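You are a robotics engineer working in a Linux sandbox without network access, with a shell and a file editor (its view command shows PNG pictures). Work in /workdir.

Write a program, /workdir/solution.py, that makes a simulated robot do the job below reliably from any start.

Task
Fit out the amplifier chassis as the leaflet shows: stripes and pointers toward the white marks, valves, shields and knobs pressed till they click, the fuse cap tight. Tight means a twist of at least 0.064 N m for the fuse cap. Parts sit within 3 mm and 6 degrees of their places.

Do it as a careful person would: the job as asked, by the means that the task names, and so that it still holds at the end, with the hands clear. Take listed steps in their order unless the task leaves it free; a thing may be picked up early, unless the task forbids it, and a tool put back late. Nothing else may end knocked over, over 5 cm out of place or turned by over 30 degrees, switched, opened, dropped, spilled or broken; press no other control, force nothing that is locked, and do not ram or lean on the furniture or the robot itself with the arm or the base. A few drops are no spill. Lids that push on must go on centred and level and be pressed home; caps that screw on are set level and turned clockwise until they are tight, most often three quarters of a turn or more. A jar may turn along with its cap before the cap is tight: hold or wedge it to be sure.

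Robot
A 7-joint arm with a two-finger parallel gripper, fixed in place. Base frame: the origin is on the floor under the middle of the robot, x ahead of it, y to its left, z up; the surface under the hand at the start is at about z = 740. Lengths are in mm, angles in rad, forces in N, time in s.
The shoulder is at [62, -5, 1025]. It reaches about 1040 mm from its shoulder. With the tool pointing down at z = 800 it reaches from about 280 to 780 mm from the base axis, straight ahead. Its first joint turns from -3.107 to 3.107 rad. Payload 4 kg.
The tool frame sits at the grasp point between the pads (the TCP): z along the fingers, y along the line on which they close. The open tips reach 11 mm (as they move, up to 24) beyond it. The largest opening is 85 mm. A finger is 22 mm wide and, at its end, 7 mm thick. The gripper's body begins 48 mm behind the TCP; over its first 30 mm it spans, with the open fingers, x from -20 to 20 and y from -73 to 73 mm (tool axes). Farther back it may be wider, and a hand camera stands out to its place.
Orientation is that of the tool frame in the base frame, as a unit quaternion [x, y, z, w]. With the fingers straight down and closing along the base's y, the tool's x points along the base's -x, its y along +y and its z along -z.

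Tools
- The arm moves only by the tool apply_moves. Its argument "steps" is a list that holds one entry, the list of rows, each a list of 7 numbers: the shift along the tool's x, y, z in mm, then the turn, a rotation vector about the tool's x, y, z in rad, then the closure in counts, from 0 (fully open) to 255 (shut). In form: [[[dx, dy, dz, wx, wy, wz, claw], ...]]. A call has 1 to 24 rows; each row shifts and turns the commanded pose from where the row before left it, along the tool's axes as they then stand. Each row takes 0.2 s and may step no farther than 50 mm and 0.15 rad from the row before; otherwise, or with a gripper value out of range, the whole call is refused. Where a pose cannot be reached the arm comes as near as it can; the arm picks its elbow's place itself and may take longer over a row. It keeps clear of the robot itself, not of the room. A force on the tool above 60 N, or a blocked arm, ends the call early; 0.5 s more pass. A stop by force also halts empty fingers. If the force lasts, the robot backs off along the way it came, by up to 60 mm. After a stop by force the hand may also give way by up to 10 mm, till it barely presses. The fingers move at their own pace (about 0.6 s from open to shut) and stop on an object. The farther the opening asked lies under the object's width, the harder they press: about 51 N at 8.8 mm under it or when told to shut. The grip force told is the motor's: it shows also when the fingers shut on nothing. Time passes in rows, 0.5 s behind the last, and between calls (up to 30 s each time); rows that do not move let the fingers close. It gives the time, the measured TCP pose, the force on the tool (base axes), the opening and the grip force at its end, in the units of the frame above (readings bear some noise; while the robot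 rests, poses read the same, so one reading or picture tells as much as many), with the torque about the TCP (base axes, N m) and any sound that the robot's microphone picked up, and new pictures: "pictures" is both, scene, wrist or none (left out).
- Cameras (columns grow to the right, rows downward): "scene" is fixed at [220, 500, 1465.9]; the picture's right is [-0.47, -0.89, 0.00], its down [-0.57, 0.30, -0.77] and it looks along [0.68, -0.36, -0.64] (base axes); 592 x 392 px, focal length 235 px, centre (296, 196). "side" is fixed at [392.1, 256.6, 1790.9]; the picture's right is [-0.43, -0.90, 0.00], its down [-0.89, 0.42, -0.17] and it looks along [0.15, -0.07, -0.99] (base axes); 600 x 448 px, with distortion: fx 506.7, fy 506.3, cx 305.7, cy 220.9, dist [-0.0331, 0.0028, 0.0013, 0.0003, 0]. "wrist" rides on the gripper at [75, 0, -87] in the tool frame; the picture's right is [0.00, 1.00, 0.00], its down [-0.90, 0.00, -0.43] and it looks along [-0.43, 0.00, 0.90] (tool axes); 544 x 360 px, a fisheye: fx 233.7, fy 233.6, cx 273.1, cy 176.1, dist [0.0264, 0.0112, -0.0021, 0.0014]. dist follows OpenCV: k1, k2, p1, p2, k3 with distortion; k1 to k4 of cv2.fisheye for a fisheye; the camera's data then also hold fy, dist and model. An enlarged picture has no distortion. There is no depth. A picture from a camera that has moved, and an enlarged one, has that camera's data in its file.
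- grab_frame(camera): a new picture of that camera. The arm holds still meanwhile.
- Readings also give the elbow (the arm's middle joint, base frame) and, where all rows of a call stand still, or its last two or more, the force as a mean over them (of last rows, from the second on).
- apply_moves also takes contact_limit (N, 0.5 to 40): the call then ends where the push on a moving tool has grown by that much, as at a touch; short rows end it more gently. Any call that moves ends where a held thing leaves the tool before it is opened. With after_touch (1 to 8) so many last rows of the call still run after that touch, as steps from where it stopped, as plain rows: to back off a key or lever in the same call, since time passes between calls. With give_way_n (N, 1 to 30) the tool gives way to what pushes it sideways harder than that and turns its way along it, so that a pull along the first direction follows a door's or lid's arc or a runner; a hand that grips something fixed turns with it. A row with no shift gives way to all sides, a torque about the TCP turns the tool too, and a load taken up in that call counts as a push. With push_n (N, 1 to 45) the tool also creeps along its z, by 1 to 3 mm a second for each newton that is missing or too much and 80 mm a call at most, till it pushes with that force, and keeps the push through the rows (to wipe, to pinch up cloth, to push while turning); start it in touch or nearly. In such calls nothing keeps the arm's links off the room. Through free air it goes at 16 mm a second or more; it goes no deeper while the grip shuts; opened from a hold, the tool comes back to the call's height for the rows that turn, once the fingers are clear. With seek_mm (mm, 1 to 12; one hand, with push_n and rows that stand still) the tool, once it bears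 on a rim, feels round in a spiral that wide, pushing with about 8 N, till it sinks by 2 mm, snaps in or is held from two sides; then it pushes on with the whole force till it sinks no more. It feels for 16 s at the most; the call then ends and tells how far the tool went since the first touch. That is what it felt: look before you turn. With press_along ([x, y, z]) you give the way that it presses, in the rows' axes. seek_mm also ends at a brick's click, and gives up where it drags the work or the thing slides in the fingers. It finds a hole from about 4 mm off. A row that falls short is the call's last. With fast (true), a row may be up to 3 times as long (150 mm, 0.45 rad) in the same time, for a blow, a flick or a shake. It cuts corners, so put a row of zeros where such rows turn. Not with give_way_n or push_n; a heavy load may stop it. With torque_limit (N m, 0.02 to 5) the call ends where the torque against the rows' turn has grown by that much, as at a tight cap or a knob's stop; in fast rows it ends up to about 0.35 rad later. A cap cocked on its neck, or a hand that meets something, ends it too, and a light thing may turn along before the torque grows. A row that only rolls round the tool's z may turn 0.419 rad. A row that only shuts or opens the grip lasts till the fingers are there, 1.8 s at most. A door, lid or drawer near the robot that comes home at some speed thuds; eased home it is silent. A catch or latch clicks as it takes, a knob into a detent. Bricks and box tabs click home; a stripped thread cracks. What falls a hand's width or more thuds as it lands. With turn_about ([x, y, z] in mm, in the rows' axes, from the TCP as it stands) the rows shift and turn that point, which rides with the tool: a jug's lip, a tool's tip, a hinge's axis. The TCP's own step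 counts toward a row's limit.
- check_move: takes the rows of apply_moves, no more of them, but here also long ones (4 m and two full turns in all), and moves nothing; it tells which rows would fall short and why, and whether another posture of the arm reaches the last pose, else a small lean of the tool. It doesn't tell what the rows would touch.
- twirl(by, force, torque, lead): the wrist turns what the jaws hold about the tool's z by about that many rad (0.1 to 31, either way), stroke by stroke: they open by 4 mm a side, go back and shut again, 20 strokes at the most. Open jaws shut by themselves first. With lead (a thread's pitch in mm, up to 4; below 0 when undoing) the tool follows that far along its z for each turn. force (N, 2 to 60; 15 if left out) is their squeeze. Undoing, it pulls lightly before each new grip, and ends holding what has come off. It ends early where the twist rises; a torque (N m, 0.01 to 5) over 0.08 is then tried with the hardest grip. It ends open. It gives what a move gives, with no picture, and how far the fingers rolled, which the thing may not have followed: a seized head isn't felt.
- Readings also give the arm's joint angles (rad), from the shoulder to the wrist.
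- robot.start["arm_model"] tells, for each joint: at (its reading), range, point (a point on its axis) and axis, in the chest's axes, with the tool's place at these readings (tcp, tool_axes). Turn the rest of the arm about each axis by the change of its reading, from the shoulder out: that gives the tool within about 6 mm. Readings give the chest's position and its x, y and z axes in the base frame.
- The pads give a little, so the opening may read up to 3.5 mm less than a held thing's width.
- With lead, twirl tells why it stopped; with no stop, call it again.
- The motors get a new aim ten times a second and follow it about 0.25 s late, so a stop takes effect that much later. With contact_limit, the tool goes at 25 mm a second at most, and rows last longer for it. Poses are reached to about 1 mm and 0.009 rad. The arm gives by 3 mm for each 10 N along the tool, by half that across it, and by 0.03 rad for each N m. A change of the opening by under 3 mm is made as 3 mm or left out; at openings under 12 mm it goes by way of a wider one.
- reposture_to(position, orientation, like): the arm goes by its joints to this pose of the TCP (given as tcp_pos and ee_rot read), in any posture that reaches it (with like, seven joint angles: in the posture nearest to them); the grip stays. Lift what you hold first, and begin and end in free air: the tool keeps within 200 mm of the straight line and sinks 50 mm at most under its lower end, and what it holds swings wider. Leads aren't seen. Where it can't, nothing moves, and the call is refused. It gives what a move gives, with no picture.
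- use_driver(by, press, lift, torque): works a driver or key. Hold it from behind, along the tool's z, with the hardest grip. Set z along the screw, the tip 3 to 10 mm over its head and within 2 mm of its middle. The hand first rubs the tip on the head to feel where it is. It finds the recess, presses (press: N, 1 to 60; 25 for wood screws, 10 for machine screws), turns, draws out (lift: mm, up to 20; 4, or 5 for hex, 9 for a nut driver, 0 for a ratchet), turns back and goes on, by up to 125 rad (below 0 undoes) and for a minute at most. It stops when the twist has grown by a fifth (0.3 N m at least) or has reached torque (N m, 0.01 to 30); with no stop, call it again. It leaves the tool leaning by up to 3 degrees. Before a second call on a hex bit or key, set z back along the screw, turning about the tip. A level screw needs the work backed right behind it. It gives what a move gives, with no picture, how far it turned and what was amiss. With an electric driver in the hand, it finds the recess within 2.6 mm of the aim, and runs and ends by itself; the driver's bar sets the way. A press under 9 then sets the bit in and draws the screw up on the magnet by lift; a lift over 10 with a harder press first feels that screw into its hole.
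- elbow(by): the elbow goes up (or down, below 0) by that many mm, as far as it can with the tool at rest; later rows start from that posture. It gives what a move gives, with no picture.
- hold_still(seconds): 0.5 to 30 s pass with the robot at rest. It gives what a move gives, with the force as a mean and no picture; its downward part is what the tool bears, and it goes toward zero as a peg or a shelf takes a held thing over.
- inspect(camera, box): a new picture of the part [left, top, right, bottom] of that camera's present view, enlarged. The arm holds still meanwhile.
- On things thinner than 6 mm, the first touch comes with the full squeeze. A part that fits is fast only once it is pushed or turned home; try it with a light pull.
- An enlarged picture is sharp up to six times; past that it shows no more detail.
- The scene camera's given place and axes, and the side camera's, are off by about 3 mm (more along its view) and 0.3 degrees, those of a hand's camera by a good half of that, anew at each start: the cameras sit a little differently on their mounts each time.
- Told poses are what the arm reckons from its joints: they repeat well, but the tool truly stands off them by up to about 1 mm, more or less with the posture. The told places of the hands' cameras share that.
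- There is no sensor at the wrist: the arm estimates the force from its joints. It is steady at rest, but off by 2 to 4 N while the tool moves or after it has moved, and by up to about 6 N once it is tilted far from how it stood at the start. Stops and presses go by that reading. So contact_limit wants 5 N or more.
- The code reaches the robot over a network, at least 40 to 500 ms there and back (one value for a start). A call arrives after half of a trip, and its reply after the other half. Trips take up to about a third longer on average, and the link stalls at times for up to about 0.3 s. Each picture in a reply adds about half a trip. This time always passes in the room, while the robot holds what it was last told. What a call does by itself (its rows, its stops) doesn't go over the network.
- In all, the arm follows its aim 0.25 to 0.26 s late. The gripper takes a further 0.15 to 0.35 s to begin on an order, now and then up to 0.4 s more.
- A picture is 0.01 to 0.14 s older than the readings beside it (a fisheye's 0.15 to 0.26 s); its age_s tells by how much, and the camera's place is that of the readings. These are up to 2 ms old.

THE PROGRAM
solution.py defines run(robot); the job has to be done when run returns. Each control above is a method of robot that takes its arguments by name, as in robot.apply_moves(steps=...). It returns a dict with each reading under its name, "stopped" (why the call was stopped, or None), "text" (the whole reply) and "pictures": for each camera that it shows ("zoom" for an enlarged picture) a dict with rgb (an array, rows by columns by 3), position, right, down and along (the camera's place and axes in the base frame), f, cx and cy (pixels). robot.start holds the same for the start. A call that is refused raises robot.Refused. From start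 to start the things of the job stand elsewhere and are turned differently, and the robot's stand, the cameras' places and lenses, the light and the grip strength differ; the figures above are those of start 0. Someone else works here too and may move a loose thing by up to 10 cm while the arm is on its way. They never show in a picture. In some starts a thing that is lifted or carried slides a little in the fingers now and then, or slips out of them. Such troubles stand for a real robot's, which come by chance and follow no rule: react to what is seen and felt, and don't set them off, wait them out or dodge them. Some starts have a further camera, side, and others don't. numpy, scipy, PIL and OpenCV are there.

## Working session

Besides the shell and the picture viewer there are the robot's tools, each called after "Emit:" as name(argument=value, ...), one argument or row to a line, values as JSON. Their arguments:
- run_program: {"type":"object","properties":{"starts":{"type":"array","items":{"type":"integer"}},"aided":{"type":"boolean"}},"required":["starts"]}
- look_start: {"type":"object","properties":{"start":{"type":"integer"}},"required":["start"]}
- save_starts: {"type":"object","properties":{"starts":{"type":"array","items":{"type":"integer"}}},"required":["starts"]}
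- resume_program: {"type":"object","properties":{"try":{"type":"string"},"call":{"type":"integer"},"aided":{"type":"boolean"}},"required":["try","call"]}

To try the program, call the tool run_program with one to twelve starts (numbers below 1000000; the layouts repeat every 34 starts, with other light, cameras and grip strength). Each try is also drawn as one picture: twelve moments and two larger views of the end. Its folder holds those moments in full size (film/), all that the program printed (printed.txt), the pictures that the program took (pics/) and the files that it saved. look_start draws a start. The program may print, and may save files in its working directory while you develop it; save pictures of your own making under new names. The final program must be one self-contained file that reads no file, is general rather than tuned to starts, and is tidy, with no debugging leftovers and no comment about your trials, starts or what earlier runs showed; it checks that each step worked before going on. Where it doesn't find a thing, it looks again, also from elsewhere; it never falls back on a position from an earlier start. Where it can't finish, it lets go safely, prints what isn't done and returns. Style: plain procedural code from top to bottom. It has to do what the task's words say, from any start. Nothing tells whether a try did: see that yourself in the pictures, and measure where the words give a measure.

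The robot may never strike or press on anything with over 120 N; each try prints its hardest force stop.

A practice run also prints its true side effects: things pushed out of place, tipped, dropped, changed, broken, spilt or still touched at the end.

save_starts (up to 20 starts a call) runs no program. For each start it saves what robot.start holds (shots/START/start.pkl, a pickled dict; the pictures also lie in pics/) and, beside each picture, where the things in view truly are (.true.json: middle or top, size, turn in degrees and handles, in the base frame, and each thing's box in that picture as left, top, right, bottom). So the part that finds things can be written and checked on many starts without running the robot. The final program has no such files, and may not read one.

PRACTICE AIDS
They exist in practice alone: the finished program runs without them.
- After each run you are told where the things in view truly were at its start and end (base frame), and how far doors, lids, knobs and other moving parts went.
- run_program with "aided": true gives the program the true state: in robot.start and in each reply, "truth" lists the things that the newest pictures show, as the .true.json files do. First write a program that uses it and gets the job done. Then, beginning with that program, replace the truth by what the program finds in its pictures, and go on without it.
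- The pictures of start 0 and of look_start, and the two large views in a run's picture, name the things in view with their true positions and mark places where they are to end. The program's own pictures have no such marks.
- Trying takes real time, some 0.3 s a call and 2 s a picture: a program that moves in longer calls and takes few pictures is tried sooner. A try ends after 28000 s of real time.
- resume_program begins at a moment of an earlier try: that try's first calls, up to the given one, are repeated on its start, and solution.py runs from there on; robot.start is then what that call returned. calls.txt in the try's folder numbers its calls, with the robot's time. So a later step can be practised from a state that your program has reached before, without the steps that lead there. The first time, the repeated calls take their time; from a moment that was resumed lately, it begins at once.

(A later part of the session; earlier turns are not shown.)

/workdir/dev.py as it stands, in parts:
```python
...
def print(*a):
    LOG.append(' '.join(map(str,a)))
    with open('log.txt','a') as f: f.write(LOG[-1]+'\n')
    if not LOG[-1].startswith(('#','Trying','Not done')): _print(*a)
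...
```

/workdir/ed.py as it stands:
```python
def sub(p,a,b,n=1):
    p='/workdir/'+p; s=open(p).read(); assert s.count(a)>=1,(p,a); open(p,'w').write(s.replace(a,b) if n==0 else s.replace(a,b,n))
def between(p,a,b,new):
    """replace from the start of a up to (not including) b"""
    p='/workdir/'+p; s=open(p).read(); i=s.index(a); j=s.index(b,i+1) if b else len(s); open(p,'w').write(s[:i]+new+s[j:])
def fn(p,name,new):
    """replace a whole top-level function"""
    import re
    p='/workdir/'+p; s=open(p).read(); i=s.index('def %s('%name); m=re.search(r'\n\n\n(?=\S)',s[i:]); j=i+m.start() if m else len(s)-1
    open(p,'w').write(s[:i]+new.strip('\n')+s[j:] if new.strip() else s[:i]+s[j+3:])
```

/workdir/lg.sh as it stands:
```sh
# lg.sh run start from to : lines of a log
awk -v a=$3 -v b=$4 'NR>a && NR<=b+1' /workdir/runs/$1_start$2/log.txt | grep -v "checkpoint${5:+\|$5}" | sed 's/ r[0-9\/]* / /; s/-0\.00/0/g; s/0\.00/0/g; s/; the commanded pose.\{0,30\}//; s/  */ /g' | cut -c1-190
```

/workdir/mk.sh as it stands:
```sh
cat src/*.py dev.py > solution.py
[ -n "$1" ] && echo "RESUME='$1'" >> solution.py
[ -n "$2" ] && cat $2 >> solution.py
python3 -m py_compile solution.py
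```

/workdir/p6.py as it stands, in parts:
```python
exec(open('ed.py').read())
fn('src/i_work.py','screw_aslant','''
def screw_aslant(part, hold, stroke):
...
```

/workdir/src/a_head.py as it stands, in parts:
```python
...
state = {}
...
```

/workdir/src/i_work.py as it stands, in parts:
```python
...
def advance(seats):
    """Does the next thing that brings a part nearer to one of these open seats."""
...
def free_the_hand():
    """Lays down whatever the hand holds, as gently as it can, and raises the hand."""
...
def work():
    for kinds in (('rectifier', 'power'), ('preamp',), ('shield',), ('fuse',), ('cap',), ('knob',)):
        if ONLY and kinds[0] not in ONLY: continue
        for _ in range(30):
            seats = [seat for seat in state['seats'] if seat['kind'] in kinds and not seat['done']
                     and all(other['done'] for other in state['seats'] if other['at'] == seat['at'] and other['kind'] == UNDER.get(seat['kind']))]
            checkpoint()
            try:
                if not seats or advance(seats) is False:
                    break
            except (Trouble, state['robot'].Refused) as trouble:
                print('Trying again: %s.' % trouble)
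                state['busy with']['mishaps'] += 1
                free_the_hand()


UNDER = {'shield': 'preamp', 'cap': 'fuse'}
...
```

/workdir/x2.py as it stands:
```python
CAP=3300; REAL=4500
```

```bash
cd /workdir; ls runs | tail -4; echo ORIGINAL; grep -nE "cap|twirl|Trying|HEARD" runs/023_start231/log.txt | sed -E 's/ r[0-9]+\/[0-9]+//' | cut -c1-190 | head -50
```

```text
024_start214
025_start214
026_start208
027_start231
ORIGINAL
26:#25 c107 t263 candidate cap 0.48 [ 693.68 -276.18  748.66]
27:#26 c117 t288 examine cap 0.72 <693.0 -267.7 748.5 z(0.06 -1.00 0.03) yaw-175.0>
209:#208 c520 t1037 plan cap 1.17 9,80 <-15.5 -15.5 8.0 z(0.71 0.71 -0.00) yaw45.0> None
210:#209 c526 t1069 still there cap 0.77 1.32 <692.8 -266.5 748.7 z(0.06 -1.00 0.03) yaw-174.6>
211:#210 c531 t1075 gripped cap 18.30 18.30
212:#211 c536 t1087 grip cap [0.53 0.52 0.33] 0 54.41 <0.4 0.5 0.7 z(-0.00 -0.00 1.00) yaw-0.0> <338.1 -312.7 777.1 z(0.87 0.50 0.00) yaw-59.9>
214:#213 c549 t1109 examine cap 0.74 <337.4 -312.4 748.4 z(0.87 0.49 0.02) yaw-60.1>
217:#216 c549 t1109 plan cap -0.09 10,29 <-8.6 -14.9 25.1 z(0.25 0.43 -0.87) yaw-120.0> 143,-35
218:#217 c552 t1120 still there cap 0.81 0.28 <337.6 -312.3 748.4 z(0.87 0.49 0.03) yaw-59.7>
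219:#218 c558 t1128 gripped cap 18.30 18.30
221:Trying again: the cap slipped out of the fingers.
224:#223 c571 t1151 candidate cap 0.60 [ 334.59 -330.76  748.17]
225:#224 c578 t1169 examine cap 0.77 <342.6 -328.2 748.8 z(-0.95 -0.30 0.03) yaw-60.3>
227:#226 c578 t1169 plan cap -0.55 19,28 <16.6 4.5 21.1 z(-0.48 -0.13 -0.87) yaw15.0> 143,-35
228:#227 c585 t1188 still there cap 0.80 0.58 <342.3 -328.4 749.0 z(-0.95 -0.30 0.04) yaw-57.9>
229:#228 c590 t1195 gripped cap 18.30 18.30
232:#231 c600 t1211 grip cap [0.43 0.49 0.33] 0 65.98 <0.5 0.4 -2.0 z(0.00 0.00 1.00) yaw0.0> <590.7 -70.4 843.7 z(0.00 0.01 1.00) yaw90.4>
236:#235 c607 t1219 grip cap [0.48 0.53 0.31] 0 65.63 <-0.2 0.3 0.0 z(0.01 0.00 1.00) yaw-0.0> <591.2 -72.0 808.8 z(-0.00 0.01 1.00) yaw90.9>
239:#238 c617 t1237 examine cap 0.72 <591.6 -71.2 805.9 z(-0.01 -0.00 1.00) yaw2.9>
243:#242 c620 t1246 still there cap 0.65 0.97 <591.4 -71.7 806.7 z(-0.01 -0.00 1.00) yaw2.9>
244:#243 c626 t1319 twirl 12.13 the twist at the wrist rose to the torque asked for None
407:Stopping: dev cap.
```

```bash
cd /workdir; sh lg.sh 027 231 0 120 "lean|chassis|poised" | cut -c1-190; cat runs/027_start231/printed.txt | tail -5
```

```text
#6 c683 t1409 plan knob -1.80 0,1207 <-12.3 -3.9 -14.0 z(0.26 0 0.97) yaw180.0> None
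#7 c687 t1439 still there knob 0.72 0.44 <473.8 -94.7 759.7 z(0.01 0.01 -1.00) yaw139.2>
#8 c693 t1447 gripped knob 28.90 29.60
#9 c697 t1459 grip knob [0.49 0.51 0.5 ] 0 51.42 <-0.6 0.3 0.8 z(0 0 1.00) yaw-0.0> <374.2 -283.4 779.4 z(-0.84 -0.49 -0.21) yaw29.1>
#10 c699 t1464 put down -0.45 [1.1, 0.2, 2.3]
#11 c711 t1491 examine knob 0.62 <375.3 -282.9 749.7 z(-0.86 -0.47 -0.21) yaw32.6>
#13 c711 t1491 plan knob -1.23 0,350 <-20.0 -3.4 25.3 z(0.71 0 -0.71) yaw180.0> None
#14 c717 t1516 still there knob 0.62 0.51 <375.1 -283.1 749.4 z(-0.85 -0.48 -0.21) yaw32.1>
#15 c723 t1523 gripped knob 30.80 30.50
#16 c728 t1536 grip knob [0.45 0.48 0.38] 0 77.85 <-0.6 -0.1 -1.3 z(0 0 1.00) yaw0.0> <464.6 -367.4 767.0 z(0 0 1.00) yaw0.2>
#17 c730 t1541 put down 0.42 [0.6, 2.7, 1.8]
#18 c740 t1560 examine knob 0.67 <465.8 -368.5 739.2 z(-0.01 -0.01 1.00) yaw0.7>
#20 c740 t1560 plan knob 1.09 0,123 <0.0 11.5 36.0 z(0 -0.26 -0.97) yaw90.0> 36,-35
#21 c743 t1569 still there knob 0.80 0.35 <466.1 -368.6 739.3 z(0 -0.01 1.00) yaw0.8>
#22 c749 t1577 gripped knob 10.50 9.40
#23 c752 t1580 STOP reposture_to the held thing left the tool.1 -205.6 877.8] [0.9 1.3 0.8] [-0.23 0.79 0.05 1.26 0.21 1.22 1.02]
#24 c752 t1580 HEARD thud
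Trying again: the knob slipped out of the fingers.
#27 c763 t1611 refit board 0.80 <0.0 -0.5 0.1 z(0 0 1.00) yaw-0.1>
#28 c763 t1611 sweep chassis [ 567. -205. 739.] 120 <625.2 72.5 786.1 z(0 0 1.00) yaw-89.5>
#29 c763 t1611 candidate knob 0.22 [ 617.46 -141.32 756.19]
#30 c770 t1633 examine knob 0.20 <622.4 -149.8 757.7 z(-0.51 0.83 -0.21) yaw-53.1>
#31 c777 t1650 examine knob 0.22 <622.6 -149.7 757.7 z(-0.51 0.83 -0.21) yaw-53.3>
#32 c784 t1666 examine knob 0.29 <622.7 -149.7 757.6 z(-0.51 0.83 -0.22) yaw-53.3>
#33 c784 t1666 plan knob -1.56 0,394 <-23.5 -3.4 11.6 z(0.87 0 0.50) yaw180.0> None
#34 c787 t1700 still there knob 0.59 0.53 <622.8 -149.5 757.9 z(-0.51 0.83 -0.21) yaw-53.5>
#35 c791 t1706 STOP apply_moves stopped in row 1: the force on the tool passed its limit at 60 N (the readings are from af [ 624.1 -136. 796. ] [4.5 0.8 5.9] [-0.36 1.03 -0.04 1.04 -0.17 1.2
#36 c791 t1708 gripped knob 10.10 30.50
#37 c801 t1733 examine knob 0.35 <617.0 -156.1 758.9 z(-0.40 0.89 -0.23) yaw-122.7>
Trying again: the fingers did not close on the knob as planned.
#40 c802 t1735 push [ 5.3 -37.63 -0.01] <610.9 -122.1 780.7 z(0.28 0.38 -0.88) yaw4.5>
#41 c811 t1776 pushed None [ 5.37 -36.65 0.93]
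#43 c823 t1796 refit board 0.86 <16.0 4.6 0.1 z(0 0 1.00) yaw-0.7>
#44 c823 t1796 sweep chassis [ 617. -175. 739.] 120 <625.2 72.5 786.1 z(0 0 1.00) yaw-89.5>
#45 c823 t1796 candidate knob 0.17 [ 617.03 -168.21 756.28]
#46 c832 t1819 examine knob 0.37 <621.6 -176.6 758.9 z(-0.48 0.82 -0.31) yaw-57.0>
#47 c832 t1819 plan knob -1.52 0,1190 <-20.1 -3.9 -5.8 z(0.71 0 0.71) yaw180.0> None
#48 c836 t1853 still there knob 0.12 0.57 <621.7 -177.0 759.1 z(-0.48 0.82 -0.31) yaw-56.9>
#49 c842 t1861 gripped knob 28.90 29.60
#50 c848 t1881 grip knob [0.43 0.44 0.43] 0 81.36 <-0.3 0.0 1.6 z(-0.01 0 1.00) yaw-0.0> <372.8 -283.0 779.5 z(-0.85 -0.49 -0.20) yaw29.7>
#51 c850 t1886 put down 0.02 [1.5, -0.1, 2.2]
#52 c860 t1905 examine knob 0.64 <375.6 -283.6 749.8 z(-0.85 -0.49 -0.20) yaw33.4>
#54 c860 t1905 plan knob -3.18 0,350 <-20.0 -3.4 25.3 z(0.71 0 -0.71) yaw180.0> None
#55 c866 t1928 still there knob 0.63 0.35 <375.8 -283.8 749.9 z(-0.85 -0.49 -0.20) yaw33.0>
#56 c872 t1936 gripped knob 30.80 30.50
#57 c877 t1949 grip knob [0.5 0.52] 0 77.92 <-0.1 0.0 -1.3 z(0 0 1.00) yaw-0.0> <455.2 -367.8 767.8 z(0 0 1.00) yaw0.1>
#58 c879 t1954 put down 0.22 [1.1, 2.7, 2.5]
#59 c889 t1973 examine knob 0.65 <455.6 -368.5 739.5 z(-0.01 -0.01 1.00) yaw1.2>
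#61 c889 t1973 plan knob 0.52 0,330 <-0.8 -3.4 36.4 z(0.26 0 -0.97) yaw0.0> 36,-35
#62 c893 t1981 still there knob 0.63 0.23 <455.5 -368.7 739.5 z(0 -0.01 1.00) yaw1.1>
#63 c899 t1989 gripped knob 30.80 30.50
#64 c905 t2003 grip knob [0.44 0.47 0.48] 0 20.78 <-0.1 0.1 0.1 z(0 0 1.00) yaw0.0> <589.8 36.5 825.5 z(0 0 1.00) yaw-89.3>
#65 c906 t2003 chassis [0.35] [0.17] [ 0.16 -0.02 0.02] <625.2 72.3 786.1 z(0 0 1.00) yaw-89.5>
#66 c909 t2007 poised [-0.56 -0.66 17.19]
#67 c910 t2010 touched 2.49 [ 0.84 -0.36]
#68 c911 t2011 lean 12 [-0.1 0. -0.2] [0.0, 0.3, 12.2] 
#69 c912 t2013 lean 20 [-0.1 -0.1 -0.3] [-0.7, 0.9, 16.8] 
#70 c913 t2014 lean 28 [ 0. -0. -0.4] [-0.1, -0.1, 23.2] 
#71 c914 t2015 lean 36 [-0.4 -0.3 -1.6] [-1.1, -0.9, 27.9] snap
#72 c915 t2016 height True snap <0.8 0.6 0.9 z(0 0 1.00) yaw-0.0>
open: t2021
open:  t2021
```

View /workdir/runs/023_start231/film.png

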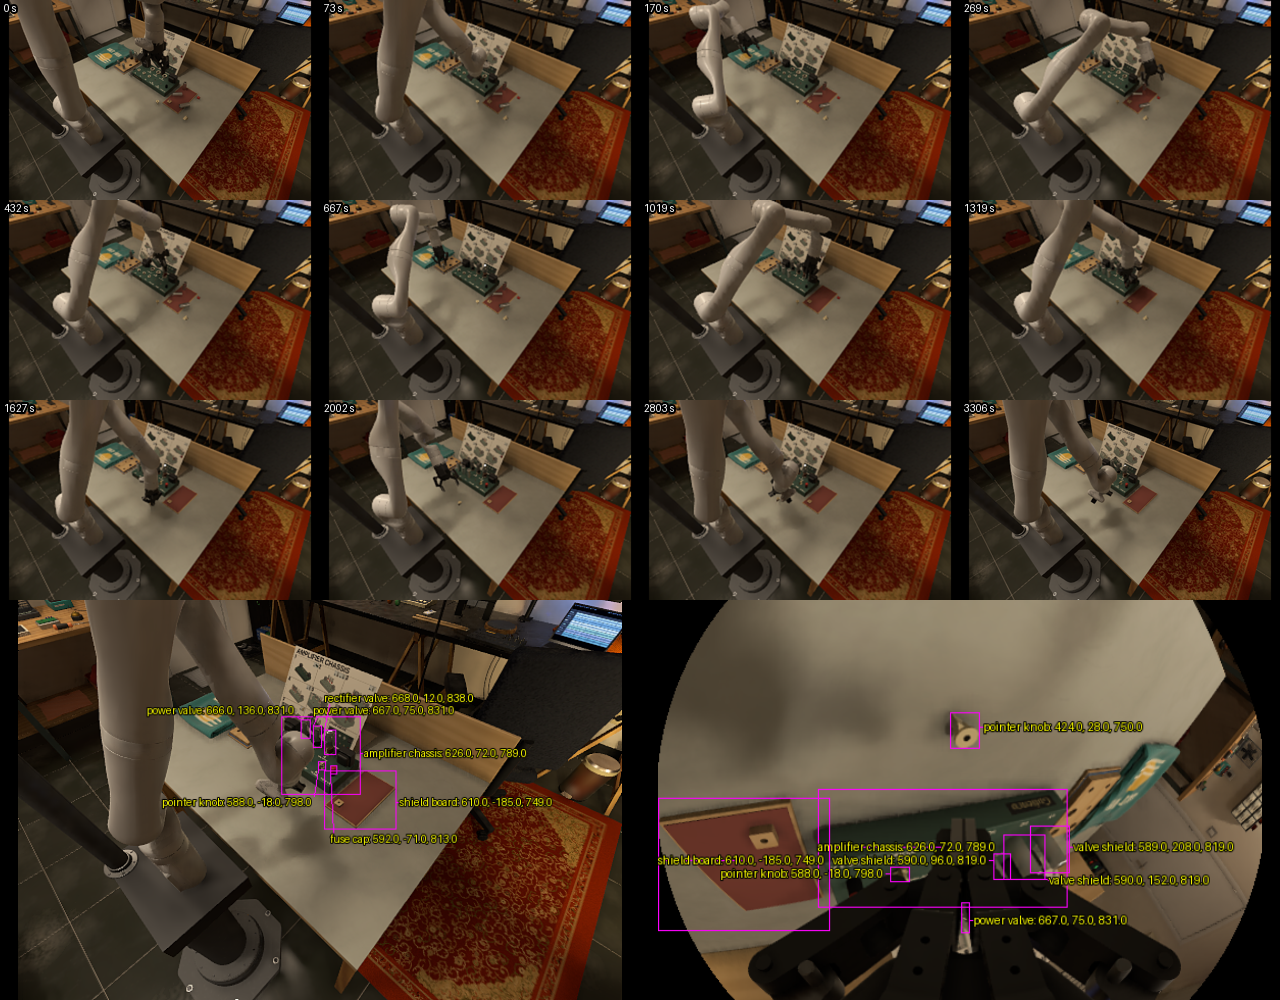

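```bash
cd /workdir; python3 - <<'E'
a=[l.split() for l in open('runs/023_start231/calls.txt')]; b=[l.split() for l in open('runs/027_start231/calls.txt')]
last=0
for x,y in zip(a[:680],b[:680]):
    d=float(y[1])-float(x[1])
    if abs(d-last)>0.8: print(x,y,'%.1f'%d)
    last=d
E
export OMP_NUM_THREADS=1 OPENBLAS_NUM_THREADS=1; cat > p7.py <<'E'
exec(open('ed.py').read())
sub('src/i_work.py',"""            try:
                if not seats or advance(seats) is False:
                    break
            except (Trouble, state['robot'].Refused) as trouble:
                print('Trying again: %s.' % trouble)
                state['busy with']['mishaps'] += 1
                free_the_hand()
""","""            if not seats:
                break
            try:
                free_the_hand()
                if advance(seats) is False:
                    break
            except (Trouble, state['robot'].Refused) as trouble:
                print('Trying again: %s.' % trouble)
                state['busy with']['mishaps'] += 1
""")
E
python3 p7.py; cat src/e_camera.py src/g_find.py
```

```text
['448', '918.4', 's', 'apply_moves'] ['448', '904.2', 's', 'apply_moves'] -14.2
['595', '1209.5', 's', 'reposture_to'] ['595', '1194.3', 's', 'reposture_to'] -15.2
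['623', '1318.9', 's', 'twirl'] ['623', '1296.9', 's', 'twirl'] -22.0
['627', '1335.2', 's', 'reposture_to'] ['627', '1319.2', 's', 'reposture_to'] -16.0


# ---------------------------------------------------------------- taking pictures

def camera_pose(picture):
    u, _, v = np.linalg.svd(np.stack([picture['right'], picture['down'], picture['along']], 1))
    return pose(picture['position'], u @ v)


def project(view, points):
    local = (points - view['camera'][:3, 3]) @ view['camera'][:3, :3]
    return local[..., :2] / np.maximum(local[..., 2:], 1) * view['f'] + view['centre']


def snap(point, size):
    """An enlarged picture from the hand's camera, about size mm across at the point."""
    lens = state['lens']
    local = carry(inverse(state['tool'] @ state['eye']), point)
    off = angle_between(local, Z)
    off *= 1 + sum(k * off ** (2 * i + 2) for i, k in enumerate(lens['dist']))
    middle = lens['f'] * off * unit(local[:2]) + (lens['cx'], lens['cy'])
    half = max(lens['f'] * np.arctan(size / 2 / np.linalg.norm(local)), 25)
    limit = np.array(lens['rgb'].shape[1::-1])
    middle = np.clip(middle, 10, limit - 10)
    box = np.r_[np.maximum(middle - half, 0), np.minimum(middle + half, limit)]
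    reply = state['robot'].inspect(camera='wrist', box=[int(v) for v in box])
    state['heard'] += str(reply.get('heard', ''))
    return make_view(reply['pictures']['zoom'], state['reply']['gripper_width'])


def make_view(picture, width):
    told = camera_pose(picture)
    return dict(told=told, tool=told @ inverse(state['eye']), camera=told @ state['eye_fix'], width=width,
                f=picture['f'], centre=np.array([picture['cx'], picture['cy']]), rgb=picture['rgb'].astype(np.float32))


WAYS = np.array([Z] + [np.sin(polar) * heading(bearing + 3 * polar) + np.cos(polar) * Z
                       for polar, bearing in grid(np.array([16, 31, 45, 58]) * DEG, np.arange(12) * 30 * DEG)])


def outlooks(spots, solids, earlier, polar):
    """How good each way of looking at these spots is: unhindered, about polar off the vertical, unlike the earlier views."""
    rays = np.broadcast_to(WAYS[:, None], (len(WAYS), len(spots), 3))
    merit = -6 * np.isfinite(first_hit(spots, rays, solids)).mean(1) - 2 * abs(angle_between(WAYS, Z) - polar)
    for view in earlier:
        merit -= 3.5 * np.maximum(1 - angle_between(WAYS, view['camera'][:3, 3] - spots.mean(0)) / (1.7 * polar + 0.1), 0)
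    return merit


def look(point, far, size, wish, rolled=None):
    """Takes a picture of the point from about that far away, along the best of the ways that the arm can take; or None."""
    way, scale, roll, pitch, skew = grid(np.argsort(-wish)[:32], (1, 1.25, 1.6), np.arange(8) * 45 * DEG,
                                         (-3 * DEG, 11 * DEG), (-0.35, 0, 0.35)).T
    rays = WAYS[way.astype(int)]
    axes = axes_from(heading(roll), -rays) @ spin(skew, X) @ spin(pitch, Y)
    tools = pose(point + (far * scale)[:, None] * rays - axes @ state['eye'][:3, 3], axes)
    merit = wish[way.astype(int)] - 3.5 * (scale - 1) - abs(skew) - (0.4 + 6 * max(size / far - 0.6, 0)) * (pitch < 0)
    if rolled is not None:
        merit += 2 * np.cos(roll - rolled)
    if size > 200 and state['held'] is None and state['opening'] < 85:
        set_fingers(85)
    return snap(point, size) if travel_to_any(tools, merit) else None


def look_round(spots, far, size, count, polar, solids, extra=0.0):
    """Pictures of the spots from several sides."""
    views = []
    for _ in range(count):
        view = look(spots.mean(0), far, size, outlooks(spots, solids, views, polar) + extra)
        if view is None:
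            break
        views.append(view)
    return views


# ---------------------------------------------------------------- finding things

def tint_map(views, points, tint):
    """For each point, how much it looks like that tint in the views that show it."""
    alike, count = 0, 0.3
    for view in views:
        pixels, shown = in_view(view, carry(inverse(view['camera']), points))
        alike, count = alike + shown * likeness(view, pixels, list(TINTS).index(tint)), count + shown
    return alike / count


def edge_map(views, points):
    """For each point, how many edges run near it in the views that show it."""
    busy, count = 0, 0.3
    for view in views:
        if 'busy' not in view:
            view['busy'] = cv2.GaussianBlur(np.linalg.norm(lines_of(view, 2)[0], axis=2) ** 2, (0, 0), 10)
        pixels, shown = in_view(view, carry(inverse(view['camera']), points))
        busy, count = busy + shown * np.minimum(sample(view['busy'], pixels), 0.1) * 10, count + shown
    return busy / count


def plot(centre, reach, pitch, z):
    """A square of points around the centre, and its shape."""
    steps = np.arange(-reach, reach + 1, pitch)
    return grid(centre[0] + steps, centre[1] + steps, [z]), (len(steps), len(steps))


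def find_fixture(kind, views, centre, reach):
    """The pose of the chassis, rack, board or leaflet, or None."""
    level, pitch = {'chassis': (DECK, 14), 'rack': (20, 10), 'board': (8, 10), 'leaflet': (43, 12)}[kind]
    points, shape = plot(centre, reach, pitch, state['table'] + level)
    heat = ndimage.uniform_filter(tint_map(views, points, MAIN_TINT[kind]).reshape(shape), 3 if kind == 'leaflet' else 9).ravel()
    spot = carry(SHEET, [134, 49, 0]) if kind == 'leaflet' else (kind != 'chassis') * level * Z
    seeds = pose(points[np.argsort(-heat)[:500], None], spin(np.arange(0, 360, 8) * DEG)).reshape(-1, 4, 4) @ pose(-spot)
    alike = [sum(colour_response(view, kind, some)[0].mean(1) for view in views) for some in np.array_split(seeds, 15)]
    seeds = seeds[np.argsort(-np.concatenate(alike))[:4000]]
    best = sift(kind, seeds, views, 7.0, 1.5, 60, freedom_of((10, 10, 1), (0, 0, 0.1)))[:1]
    return best[0], merit_of(kind, best, views, 1.5)[0]


def map_table(views):
    """Notes the table top's outline, and the cloth on it as a thing to keep off."""
    points, shape = plot(state['chassis']['pose'][:3, 3], 800, 10, state['table'])
    bare = ndimage.binary_opening(tint_map(views, points, 'table').reshape(shape) > 0.4, iterations=2)
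    labels = ndimage.label(bare | (ground_under(points) > state['table'] + 1).reshape(shape))[0].ravel()
    state['outline'] = cv2.convexHull(points[labels == labels[len(labels) // 2], :2].astype(np.float32))[:, 0]
    state['bare'] = points[bare.ravel() & (inside_table(points) > 60)]
    cloth = ndimage.binary_opening(tint_map(views, points + 20 * Z, 'teal').reshape(shape) > 0.4)
    labels, count = ndimage.label(cloth & (ground_under(points) < state['table'] + 1).reshape(shape))
    for label in range(1, count + 1):
        if np.sum(labels == label) > 60:
            middle, size, angle = cv2.minAreaRect(points[labels.ravel() == label, :2].astype(np.float32))
            state['cloths'].append(dict(kind='cloth', pose=pose([*middle, state['table']], spin(angle * DEG)),
                                        solids=[block(-size[0] / 2, size[0] / 2, -size[1] / 2, size[1] / 2, 0, 33)]))
    state['things'] += state['cloths']


def inside_table(points):
    """How far the points are from the table's edge."""
    corners = state['outline']
    sides = unit(np.roll(corners, -1, 0) - corners)
    offsets = points[..., None, :2] - corners
    return (sides[:, 0] * offsets[..., 1] - sides[:, 1] * offsets[..., 0]).min(-1)


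def ground_under(points):
    """The height of what lies under these points."""
    fixed = [solid for name in ('chassis', 'rack', 'board') for solid in solids_of(state[name])]
    above = points * (1, 1, 0) + 2000 * Z
    return np.maximum(2000 - first_hit(above, np.broadcast_to(-Z, above.shape), fixed), state['table'])


def plausible(part, poses):
    """Near 1 for poses in which the part stands in a hole or on a seat, or rests on something without sinking into it."""
    kind, points = part['kind'], skin(part['kind'])
    gaps = clearance(poses, points, np.zeros(len(points)), scene_solids(part), worst=-20)
    gaps[(kind == 'fuse') & (abs(poses[:, 2, 2]) > 0.5)] = 20
    for place in holders(kind):
        foot = (inverse(place) @ poses)[:, :3, 3]
        gaps[(np.hypot(foot[:, 0], foot[:, 1]) < 5) & (foot[:, 2] > -4) & (foot[:, 2] < 12) & (poses[:, 2, 2] > 0.9)] = 0
    on_its_head = (kind in VALVES) & (poses[:, 2, 2] < -0.45)
    return (1 - 0.3 * on_its_head) / (1 + (np.maximum(abs(gaps) - 2.5, 0) / 4) ** 2)


def homes(kind):
    """The holes in which a part of this kind can stand."""
    fixture, holes, z = {'rectifier': ('rack', BIG_HOLES, 9), 'power': ('rack', BIG_HOLES, 9), 'preamp': ('rack', SMALL_HOLES, 13),
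                         'fuse': ('board', [FUSE_BLOCK], 8)}.get(kind, ('rack', [], 0))
    return [state[fixture]['pose'] @ pose([*at, z]) for at in holes]


def holders(kind):
    return homes(kind) + [seat_pose(seat) for seat in state['seats'] if seat['kind'] == kind]


def is_taken(kind, place):
    middle = carry(place, middle_of(kind))
    return any(distance(middle, solid) < 2 for part in located() for solid in solids_of(part))


def located():
    return [part for part in state['parts'] if part['pose'] is not None and part is not state['held']]


def centre_of(part):
    return carry(part['pose'], middle_of(part['kind']))


def search(part, views, centre, reach, count):
    """The likeliest poses of parts of this one's kind around the centre, with their merit, the best first."""
    kind, found = part['kind'], []
    small = kind in ('cap', 'knob', 'fuse')
    for home in holders(kind) if kind == 'fuse' else homes(kind):
        fitted = refine(kind, home[None], views, [1.5, 1, 1, 0.7], freedom_of(1.5, 0.03))
        found.append(((6 if kind == 'fuse' else 1.5) * merit_of(kind, fitted, views, 0.7)[0], fitted[0]))
    axes = bearings(kind, 36 * DEG) if kind in ('cap', 'knob') else np.r_[axes_from(Z, heading(np.arange(24) * 15 * DEG)), [np.eye(3)]]
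    seeds = resting_seeds(kind, views, centre, reach, axes, SOLIDS[kind][kind in VALVES][1][0])
    if kind == 'shield':
        seeds = np.r_[seeds, resting_seeds(kind, views, centre, reach, spin(np.array([0, np.pi]), X), LENGTH[kind])]
    blur = 1.8 if small else 2.5
    merit, middles = merit_of(kind, seeds, views, blur, 3), carry(seeds, middle_of(kind))
    for _ in range(count):
        if not np.any(merit > 0):
            break
        gap = np.linalg.norm(middles - middles[np.argmax(merit)], axis=1)
        near = np.flatnonzero(gap < 30)
        near = seeds[near[np.argsort(-merit[near])[:400]]]
        merit[gap < 22] = 0
        best = sift(kind, near, views, blur, 0.7, 40, freedom_of((4, 4, 0.7), (0.05, 0.05, 0.2)))
        if not small:
            best = np.r_[best, sift(kind, leaning(kind, near[:30]), views, blur, 0.7, 40, freedom_of(3, 0.15))]
        worth = merit_of(kind, best, views, 0.7) * plausible(part, best)
        found.append((worth.max(), best[np.argmax(worth)]))
    return sorted(found, key=lambda entry: -entry[0])


def resting_seeds(kind, views, centre, reach, axes, level):
    """Poses with these axes that rest on the ground wherever the views show the part's tint that high above it."""
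    points, shape = plot(centre, reach, 4 if LENGTH[kind] < 40 else 5, 0)
    ground = ground_under(points)
    points[:, 2] = ground + level
    heat = np.maximum(tint_map(views, points, MAIN_TINT[kind]), 0.5 * (kind == 'fuse'))
    heat = ndimage.uniform_filter(heat.reshape(shape), 2 if kind == 'fuse' else 3).ravel() * edge_map(views, points)
    heat *= (inside_table(points) > 10) & (ground < state['table'] + DECK + 25)
    for solid in scene_solids(state['chassis'], state['rack'], state['board'], *state['cloths'])[1:]:
        heat[distance(points, solid) < 2] = 0
    hottest = np.argsort(-heat)[:min({'cap': 500, 'knob': 200}.get(kind, 2500), np.sum(heat > 0.08))]
    anchor = 21 * Z if kind in STRIPED else middle_of(kind)
    rest = -((skin(kind) - anchor) @ axes[:, 2].T).min(0)
    return pose((points[hottest] - level * Z)[:, None] + rest[:, None] * Z, axes).reshape(-1, 4, 4) @ pose(-anchor)


def leaning(kind, poses):
    """The poses with either end propped up by various amounts."""
    propped = []
    for end, angle in grid((0, LENGTH[kind]), np.array([12, 25, 40]) * DEG):
        pivots, hinges = carry(poses, end * Z), unit(np.cross(poses[:, :3, 2], Z) + 1e-3 * X)
        propped.append(pose(pivots, turn((-angle if end else angle) * hinges)) @ pose(-pivots) @ poses)
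    return np.concatenate(propped)


def lose(part, near):
    part.update(pose=None, hint=np.r_[near[:2], state['table']], hunts=0, marked=False, seat=None)


def close_fit(part, views):
    """The pose near the part's rough one that suits the close views best, and its merit."""
    kind, rough = part['kind'], part['pose']
    middle, freedom = middle_of(kind), freedom_of(4, 0.2)
    seeds = pose(carry(rough, middle) + grid(*[(-2, 2)] * 3)[:, None], bearings(kind, (30 if kind == 'knob' else 15) * DEG))
    best = sift(kind, seeds.reshape(-1, 4, 4) @ pose(-middle), views, 2.0, 0.4, 100, freedom)[:2]
    shifts = pose(np.linspace(-0.25, 0.25, 11)[:, None] * LENGTH[kind] * Z)
    for place in (best[0], rough):
        for way in (place, end_for_end(kind, place)):
            best = np.r_[best, sift(kind, way @ shifts, views, 1.3, 0.4, 11, freedom)[:2]]
    merit = merit_of(kind, best, views, 0.4) * (0.4 + 0.6 * plausible(part, best))
    if kind == 'fuse':
        upright = np.array([place @ pose(z * Z) for place in holders(kind) for z in (-3, -1)])
        upright = refine(kind, upright, views, [1, 0.7, 0.5, 0.4], freedom_of((0.7, 0.7, 1.2), 0.015))
        best, merit = np.r_[best, upright], np.r_[merit, 1.4 * merit_of(kind, upright, views, 0.5)]
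    return best[np.argmax(merit)], merit.max()


def close_views(part, count):
    place = part['pose']
    return look_round(carry(place, skin(part['kind'])[::3]), 220, LENGTH[part['kind']] + 50, count, 38 * DEG,
                      scene_solids(part)[1:], 1.5 * abs(WAYS[:, :2] @ place[:2, 2]))


def examine(part, doubt=1.0):
    """Measures the part's pose from close by. Tells whether it is there; with less doubt, less of it has to show."""
    kind, views, expected = part['kind'], [], centre_of(part)
    for _ in range(3):
        rough = centre_of(part)
        views = views[-2:] + close_views(part, 3)
        if len(views) < 2:
            break
        cover(views, scene_solids(part)[1:])
        part['pose'], merit = close_fit(part, views)
        note('examine', kind, merit, part['pose'], views)
        if merit > doubt * SURE[kind] and np.linalg.norm(centre_of(part) - rough) < 14:
            part['marked'] = kind in STRIPED and stands(part) and read_stripe(part, views)
            if kind in MOUTHS:
                read_ends(part, views)
            if kind == 'fuse' and abs(part['pose'][2, 2]) < 0.1:
                lay_flat(part)
            return True
        if merit < 0.7 * doubt * SURE[kind]:
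            break
    lose(part, expected)
    return False


def lay_flat(part):
    """Sets the pose of a lying fuse exactly onto what it lies on."""
    centre = centre_of(part)
    centre[2] += np.clip(ground_under(centre[None])[0] + 3.15 - centre[2], -2.5, 2.5)
    part['pose'] = pose(centre, axes_from(Z, part['pose'][:3, 2] * (1, 1, 0))) @ pose(-middle_of('fuse'))


def end_for_end(kind, place):
    return place @ pose(LENGTH[kind] * Z, spin(np.pi, Y))


def mouth_sign(view, kind, place):
    """How plainly the view shows the round opening that marks one end of a shield or cap, and how well it sees that end."""
    radius, z = MOUTHS[kind]
    places = place @ pose(grid(*[(-0.5, 0, 0.5)] * 2, np.arange(-1.2, 1.3, 0.4)))
    response, shown, *_ = edge_response(view, kind, places, 0.3, [0], edges=ring(radius, z))
    facing = unit(carry(inverse(place), view['camera'][:3, 3]) - z * Z)[2] * (1 if z else -1)
    return (response[0] * shown).sum(1).max() / max(shown.sum(1).max(), 1), facing * (shown.mean() > 0.6)


def read_ends(part, views):
    """Makes sure which way round a shield or cap lies, by the opening at one of its ends."""
    kind, others = part['kind'], scene_solids(part)[1:]
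    ways = [part['pose'], end_for_end(kind, part['pose'])]
    for looks in range(4):
        signs, facing = np.array([[mouth_sign(view, kind, way) for view in views] for way in ways]).transpose(2, 0, 1)
        lead = ((signs - 0.52) * np.clip(facing - 0.15, 0, 0.5)).sum(1) @ (1, -1)
        note('ends', lead, signs.ravel(), facing.ravel())
        if abs(lead) > 0.14 or looks == 3:
            break
        ends = [carry(way, ring(*MOUTHS[kind])[::4, :3]) for way in ways]
        wishes = [outlooks(end, others, views, 48 * DEG) + 5 * WAYS @ unit(end.mean(0) - centre_of(part)) for end in ends]
        view = look(centre_of(part), 220, LENGTH[kind] + 50, np.max(wishes, 0))
        if view is not None:
            cover([view], others)
            views.append(view)
    if lead < 0:
        part['pose'] = refine(kind, ways[1][None], views, [0.7, 0.5, 0.4], freedom_of(1, 0.02))[0]


def stripe_signs(view, place):
    """For each bearing round a big valve's base, how much the view shows a crisp light stripe there."""
    points = carry(place, 16.1 * BEARINGS + np.arange(14, 30, 1.5)[:, None, None] * Z)
    pixels, shown = in_view(view, carry(inverse(view['camera']), points))
    facing = BEARINGS @ unit(carry(inverse(place), view['camera'][:3, 3]) * (1, 1, 0)) * (shown.mean(0) > 0.45)
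    light = np.sum(np.log(sample(view['rgb'], pixels)[..., 2] + 10) * shown, 0) / np.maximum(shown.sum(0), 1)
    signs = []
    for side in (1, -1):
        inner, rim, outer, beyond = (np.roll(light, side * steps) for steps in (2, 4, 5, 7))
        signs.append(2 * inner - rim - outer - abs(light - inner) - abs(outer - beyond))
    return np.maximum(np.minimum(*signs), 0) * (facing > 0.35), facing


def turn_to_stripe(signs):
    """The turn about a valve's axis that points its frame's -y to the bearing with the strongest signs."""
    way = (signs * (BEARINGS @ BEARINGS[np.argmax(signs)] > 0.99)) @ BEARINGS
    return pose(axes=spin(np.arctan2(way[0], -way[1])))


def read_stripe(part, views):
    """Turns a standing big valve's pose to where its stripe is, or else to its unseen side. Tells whether the stripe was seen."""
    others, tried = scene_solids(part)[1:], np.zeros(len(BEARINGS), bool)
    for looks in range(5):
        signs, facing = np.array([stripe_signs(view, part['pose']) for view in views]).transpose(1, 0, 2)
        total = (signs ** 2 * np.maximum(facing, 0) ** 2).sum(0)
        peak = np.argmax(total)
        note('stripe', signs[:, peak], facing[:, peak])
        plain = (signs[:, peak] > 0.85) & (facing[:, peak] > (0.55 if tried[peak] else 0.75))
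        if plain.any() or np.sum(signs[:, peak] > 0.8) > 1:
            part['pose'] = part['pose'] @ turn_to_stripe(total)
            return True
        if signs[:, peak].max() < 0.6 or tried[peak]:
            seen = ndimage.uniform_filter1d(np.maximum(facing.max(0), 0), 15, mode='wrap') + tried
            peak = np.argmin(seen)
            if seen[peak] > 0.8 or looks == 4:
                break
        tried |= BEARINGS @ BEARINGS[peak] > 0.7
        spots = carry(part['pose'], 17 * BEARINGS[peak] + np.arange(14, 31, 4)[:, None] * Z)
        wish = outlooks(spots, others, views, 48 * DEG) + 5 * WAYS @ (part['pose'][:3, :3] @ BEARINGS[peak])
        view = look(centre_of(part), 220, LENGTH[part['kind']] + 50, wish)
        if view is not None:
            cover([view], others)
            views.append(view)
    part['pose'] = part['pose'] @ turn_to_stripe(np.exp(-5 * facing.max(0)))
    return False


def still_there(thing, views, least):
    """The thing's pose, drawn onto the views, if they show it about where it was; else None."""
    kind, place = thing['kind'], thing['pose'][None]
    if not views:
        return None
    cover(views, scene_solids(thing)[1:])
    fitted = refine(kind, place, views, [1.5, 1, 0.7, 0.5, 0.5], freedom_of(1.2, 0.015))
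    moved = np.linalg.norm(carry(fitted[0], skin(kind)) - carry(place[0], skin(kind)), axis=1).max()
    merit = merit_of(kind, fitted, views, 0.7)[0]
    note('still there', kind, merit, moved, fitted[0], views)
    return fitted[0] if merit > least and moved < 3.5 else None


def drawn_onto(fixture, views):
    return refine(fixture['kind'], fixture['pose'][None], views, [4, 3, 2, 1.4, 1, 0.7, 0.7], freedom_of((4, 4, 0.1), (0, 0, 0.03)))


def relocate(fixture):
    """Finds a fixture anew that seems to have been shifted."""
    kind, place = fixture['kind'], fixture['pose']
    views = look_round(carry(place, grid((-90, 90), (-60, 60), [22])), 450, 560, 4, 22 * DEG, [])
    cover(views, [])
    if len(views) > 1:
        poses = np.r_[drawn_onto(fixture, views), [find_fixture(kind, views, place[:3, 3], 200)[0]]]
        merit = merit_of(kind, poses, views, 1.5) * (1.2, 1)
        note('relocate', kind, merit, inverse(place) @ poses[np.argmax(merit)], poses[np.argmax(merit)], views)
        if merit.max() > 0.15:
            fixture['pose'] = shifted(poses[np.argmax(merit)], (place - poses[np.argmax(merit)])[2, 3] * Z)
    if kind == 'chassis':
        seated = [part for part in located() if part['seat'] is not None]
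        views = look_round(carry(fixture['pose'], grid((-90, 90), (-40, 40), [10])), 330, 300, 4, 22 * DEG, [])
        cover(views, [])
        if views:
            fixture['pose'] = drawn_onto(fixture, views)[0]
        for part in seated:
            part['pose'] = seat_pose(part['seat'])


def refit(fixture, views):
    """Follows a fixture that may have been shifted, if the views show enough of it."""
    cover(views, scene_solids(fixture)[1:])
    if agreement(fixture['kind'], fixture['pose'][None], views, 1.0)[2][0] > 0.8:
        fitted = drawn_onto(fixture, views)
        merit = merit_of(fixture['kind'], fitted, views, 1.0)[0]
        note('refit', fixture['kind'], merit, inverse(fixture['pose']) @ fitted[0])
        if merit > 0.2:
            fixture['pose'] = fitted[0]
        else:
            relocate(fixture)


def sweep(centre, reach, kinds):
    """Looks over an area: checks what is known to be there, and finds missing parts of these kinds."""
    spots = plot(centre, 0.6 * reach, 0.3 * reach, state['table'] + 10)[0]
    spots[:, 2] = ground_under(spots) + 10
    views = look_round(spots, 160 + 1.2 * reach, 2 * reach + 30, 4, 27 * DEG, scene_solids()[1:])
    if len(views) < 2:
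        return
    for name in ('rack', 'board'):
        refit(state[name], views)
    note('sweep', 'chassis', np.round(centre), reach, state['chassis']['pose'], views)
    for part in located():
        if part['seat'] is None and np.linalg.norm((centre_of(part) - centre)[:2]) < reach:
            if still_there(part, views, 0.6 * LIKELY[part['kind']]) is None:
                lose(part, centre_of(part))
    for kind in kinds:
        missing = [part for part in state['parts'] if part['kind'] == kind and part['pose'] is None]
        if not missing:
            continue
        cover(views, scene_solids()[1:])
        for merit, place in search(missing[0], views, centre, 1.3 * reach, len(missing) + 3):
            if missing and merit > 0.6 * LIKELY[kind] and not is_taken(kind, place): note('candidate', kind, merit, carry(place, middle_of(kind)))
            if missing and merit > LIKELY[kind] and not is_taken(kind, place):
                part, before = missing[0], dict(missing[0])
                part['pose'] = place
                if examine(part):
                    missing.pop(0)
                else:
                    part.update(before)


def hunt(part):
    """Looks for a missing part at the next place: where it was, then farther and farther off."""
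    tiles = plot(part['hint'], 880, 220, state['table'])[0]
    tiles = tiles[(inside_table(tiles) > -30) & (np.linalg.norm((tiles - state['shoulder'])[:, :2], axis=1) < 1000)]
    places = [(part['hint'], reach) for reach in ((55, 120) if part['kind'] == 'fuse' and part['moves'] else (120, 220))]
    places += [(tile, 150) for tile in tiles[np.argsort(np.linalg.norm(tiles - part['hint'], axis=1))]]
    part['hunts'] += 1
    if part['hunts'] > len(places):
        return False
    sweep(*places[part['hunts'] - 1], list(SURE) if part['hunts'] < 3 else [part['kind']])
    return True


def survey():
    """Finds the fixtures and the table, calibrates the hand's camera on the chassis, and finds the parts."""
    scene = state['robot'].start['pictures']['scene']
    views = [dict(make_view(scene, 85), tool=pose(-1000 * Z))]
    state['grey'] = table_grey(views)
    cover(views, [])
    chassis, merit = find_fixture('chassis', views, 600 * X, 600)
    if merit < 0.15:
        chassis = pose([600, 0, state['table'] + DECK], spin(-np.pi / 2))
    move(shifted(state['tool'], max(state['table'] + 340 - state['tool'][2, 3], 0) * Z))
    views = []
    for targets in ([(0, 170), (-280, 0), (280, 0), (0, -140)], [(-200, 200), (200, 200), (-380, -150), (380, -150), (0, 0)]):
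        for target in targets:
            point = carry(chassis, [*target, -DECK])
            view = look(point, 500, 700, -3 * angle_between(WAYS, Z - 0.4 * chassis[:3, 1] * (target[1] > 0)))
            views += [view] * (view is not None)
        if views and find_fixtures(views, chassis[:3, 3]):
            break
    else:
        raise Trouble('the chassis, rack, board and leaflet were not all found')
    map_table(views)
    state['headroom'] = 70
    calibrate_on_chassis()
    for name, offset, reach, kinds in (('rack', (40, 0, 0), 135, VALVES), ('board', (0, 0, 0), 190, ('cap', 'knob', 'shield', 'fuse'))):
        centre = carry(state[name]['pose'], [0, 0, 0])
        centre += offset[0] * unit((state['chassis']['pose'][:3, 3] - centre) * (1, 1, 0))
        for part in state['parts']:
            if part['kind'] in kinds:
                lose(part, centre)
        if ONLY and not set(kinds) & set(ONLY): continue
        sweep(centre, reach, kinds)


def find_fixtures(views, centre):
    state['grey'] = table_grey(views)
    for name in FIXTURES:
        state[name]['pose'] = None
    for name, reach in zip(FIXTURES, (400, 520, 480, 480)):
        cover(views, scene_solids()[1:])
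        place, merit = find_fixture(name, views, centre, reach)
        note('fixture', name, merit, place)
        if merit < 0.13:
            return False
        state[name]['pose'] = shifted(place, (state['table'] + DECK * (name == 'chassis') - place[2, 3]) * Z)
    cover(views, scene_solids()[1:])
    return True


def calibrate_on_chassis():
    """Looks at the chassis from near and far with the hand rolled all round, and at the fingers; and calibrates by that."""
    chassis, sightings, fingers = state['chassis'], [], []
    for k in range(16):
        far, size, x, lean = ((240, 210, -80, -0.4), (470, 260, 60, 0), (240, 210, 20, 0.4), (470, 260, -60, 0))[k % 4]
        wish = -4 * angle_between(WAYS, chassis['pose'][:3, :3] @ (lean, -abs(lean), 1))
        view = look(carry(chassis['pose'], x * X), far, size, wish, k * 45 * DEG)
        if view is not None:
            cover([view], [])
            sightings += chassis_sightings(chassis['pose'], [view])
            if k % 3 == 0:
                fingers += [snap(carry(state['tool'], [0, y, -5]), 52) for y in (-46, 46)]
        if len(sightings) >= 8:
            break
    if len(sightings) < 3 or not fingers:
        raise Trouble('the chassis cannot be seen well')
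    fingers = finger_sighting(fingers)
    pickle.dump((chassis['pose'], sightings, fingers, state['eye']), open('cal.pkl', 'wb')) if ONLY != 0 else 0
    calibrate(chassis, sightings, *fingers)
    rise = chassis['pose'][2, 3] - DECK - state['table']
    note('calibrated', k + 1, chassis['pose'], state['eye_fix'][:3, 3], Rotation.from_matrix(state['eye_fix'][:3, :3]).as_rotvec() / DEG, state['hand_fix'])
    state['table'] += rise
    state['bare'][:, 2] += rise
    for thing in state['things']:
        if thing is not chassis and thing['pose'] is not None:
            thing['pose'] = shifted(thing['pose'], rise * Z)


STRIPED = ('rectifier', 'power')
BEARINGS = heading(np.arange(144) * 2.5 * DEG)
MOUTHS = dict(shield=(5.75, 65), cap=(6.5, 0))
FIXTURES = ('chassis', 'leaflet', 'rack', 'board')
# the merit from which a part is likely there in wide views, and surely there in close views
LIKELY = dict(cap=0.2, knob=0.17, rectifier=0.2, power=0.17, shield=0.2, preamp=0.1, fuse=0.13)
SURE = dict(cap=0.28, knob=0.28, rectifier=0.17, power=0.16, shield=0.27, preamp=0.16, fuse=0.28)
```

```bash
cd /workdir; rm -f STOP; sh mk.sh "" x2.py; rm -rf src_bak_028; cp -r src src_bak_028; df -h /workdir | tail -1
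```

```text
/dev/vda        252G   11G   71G  14% /
```

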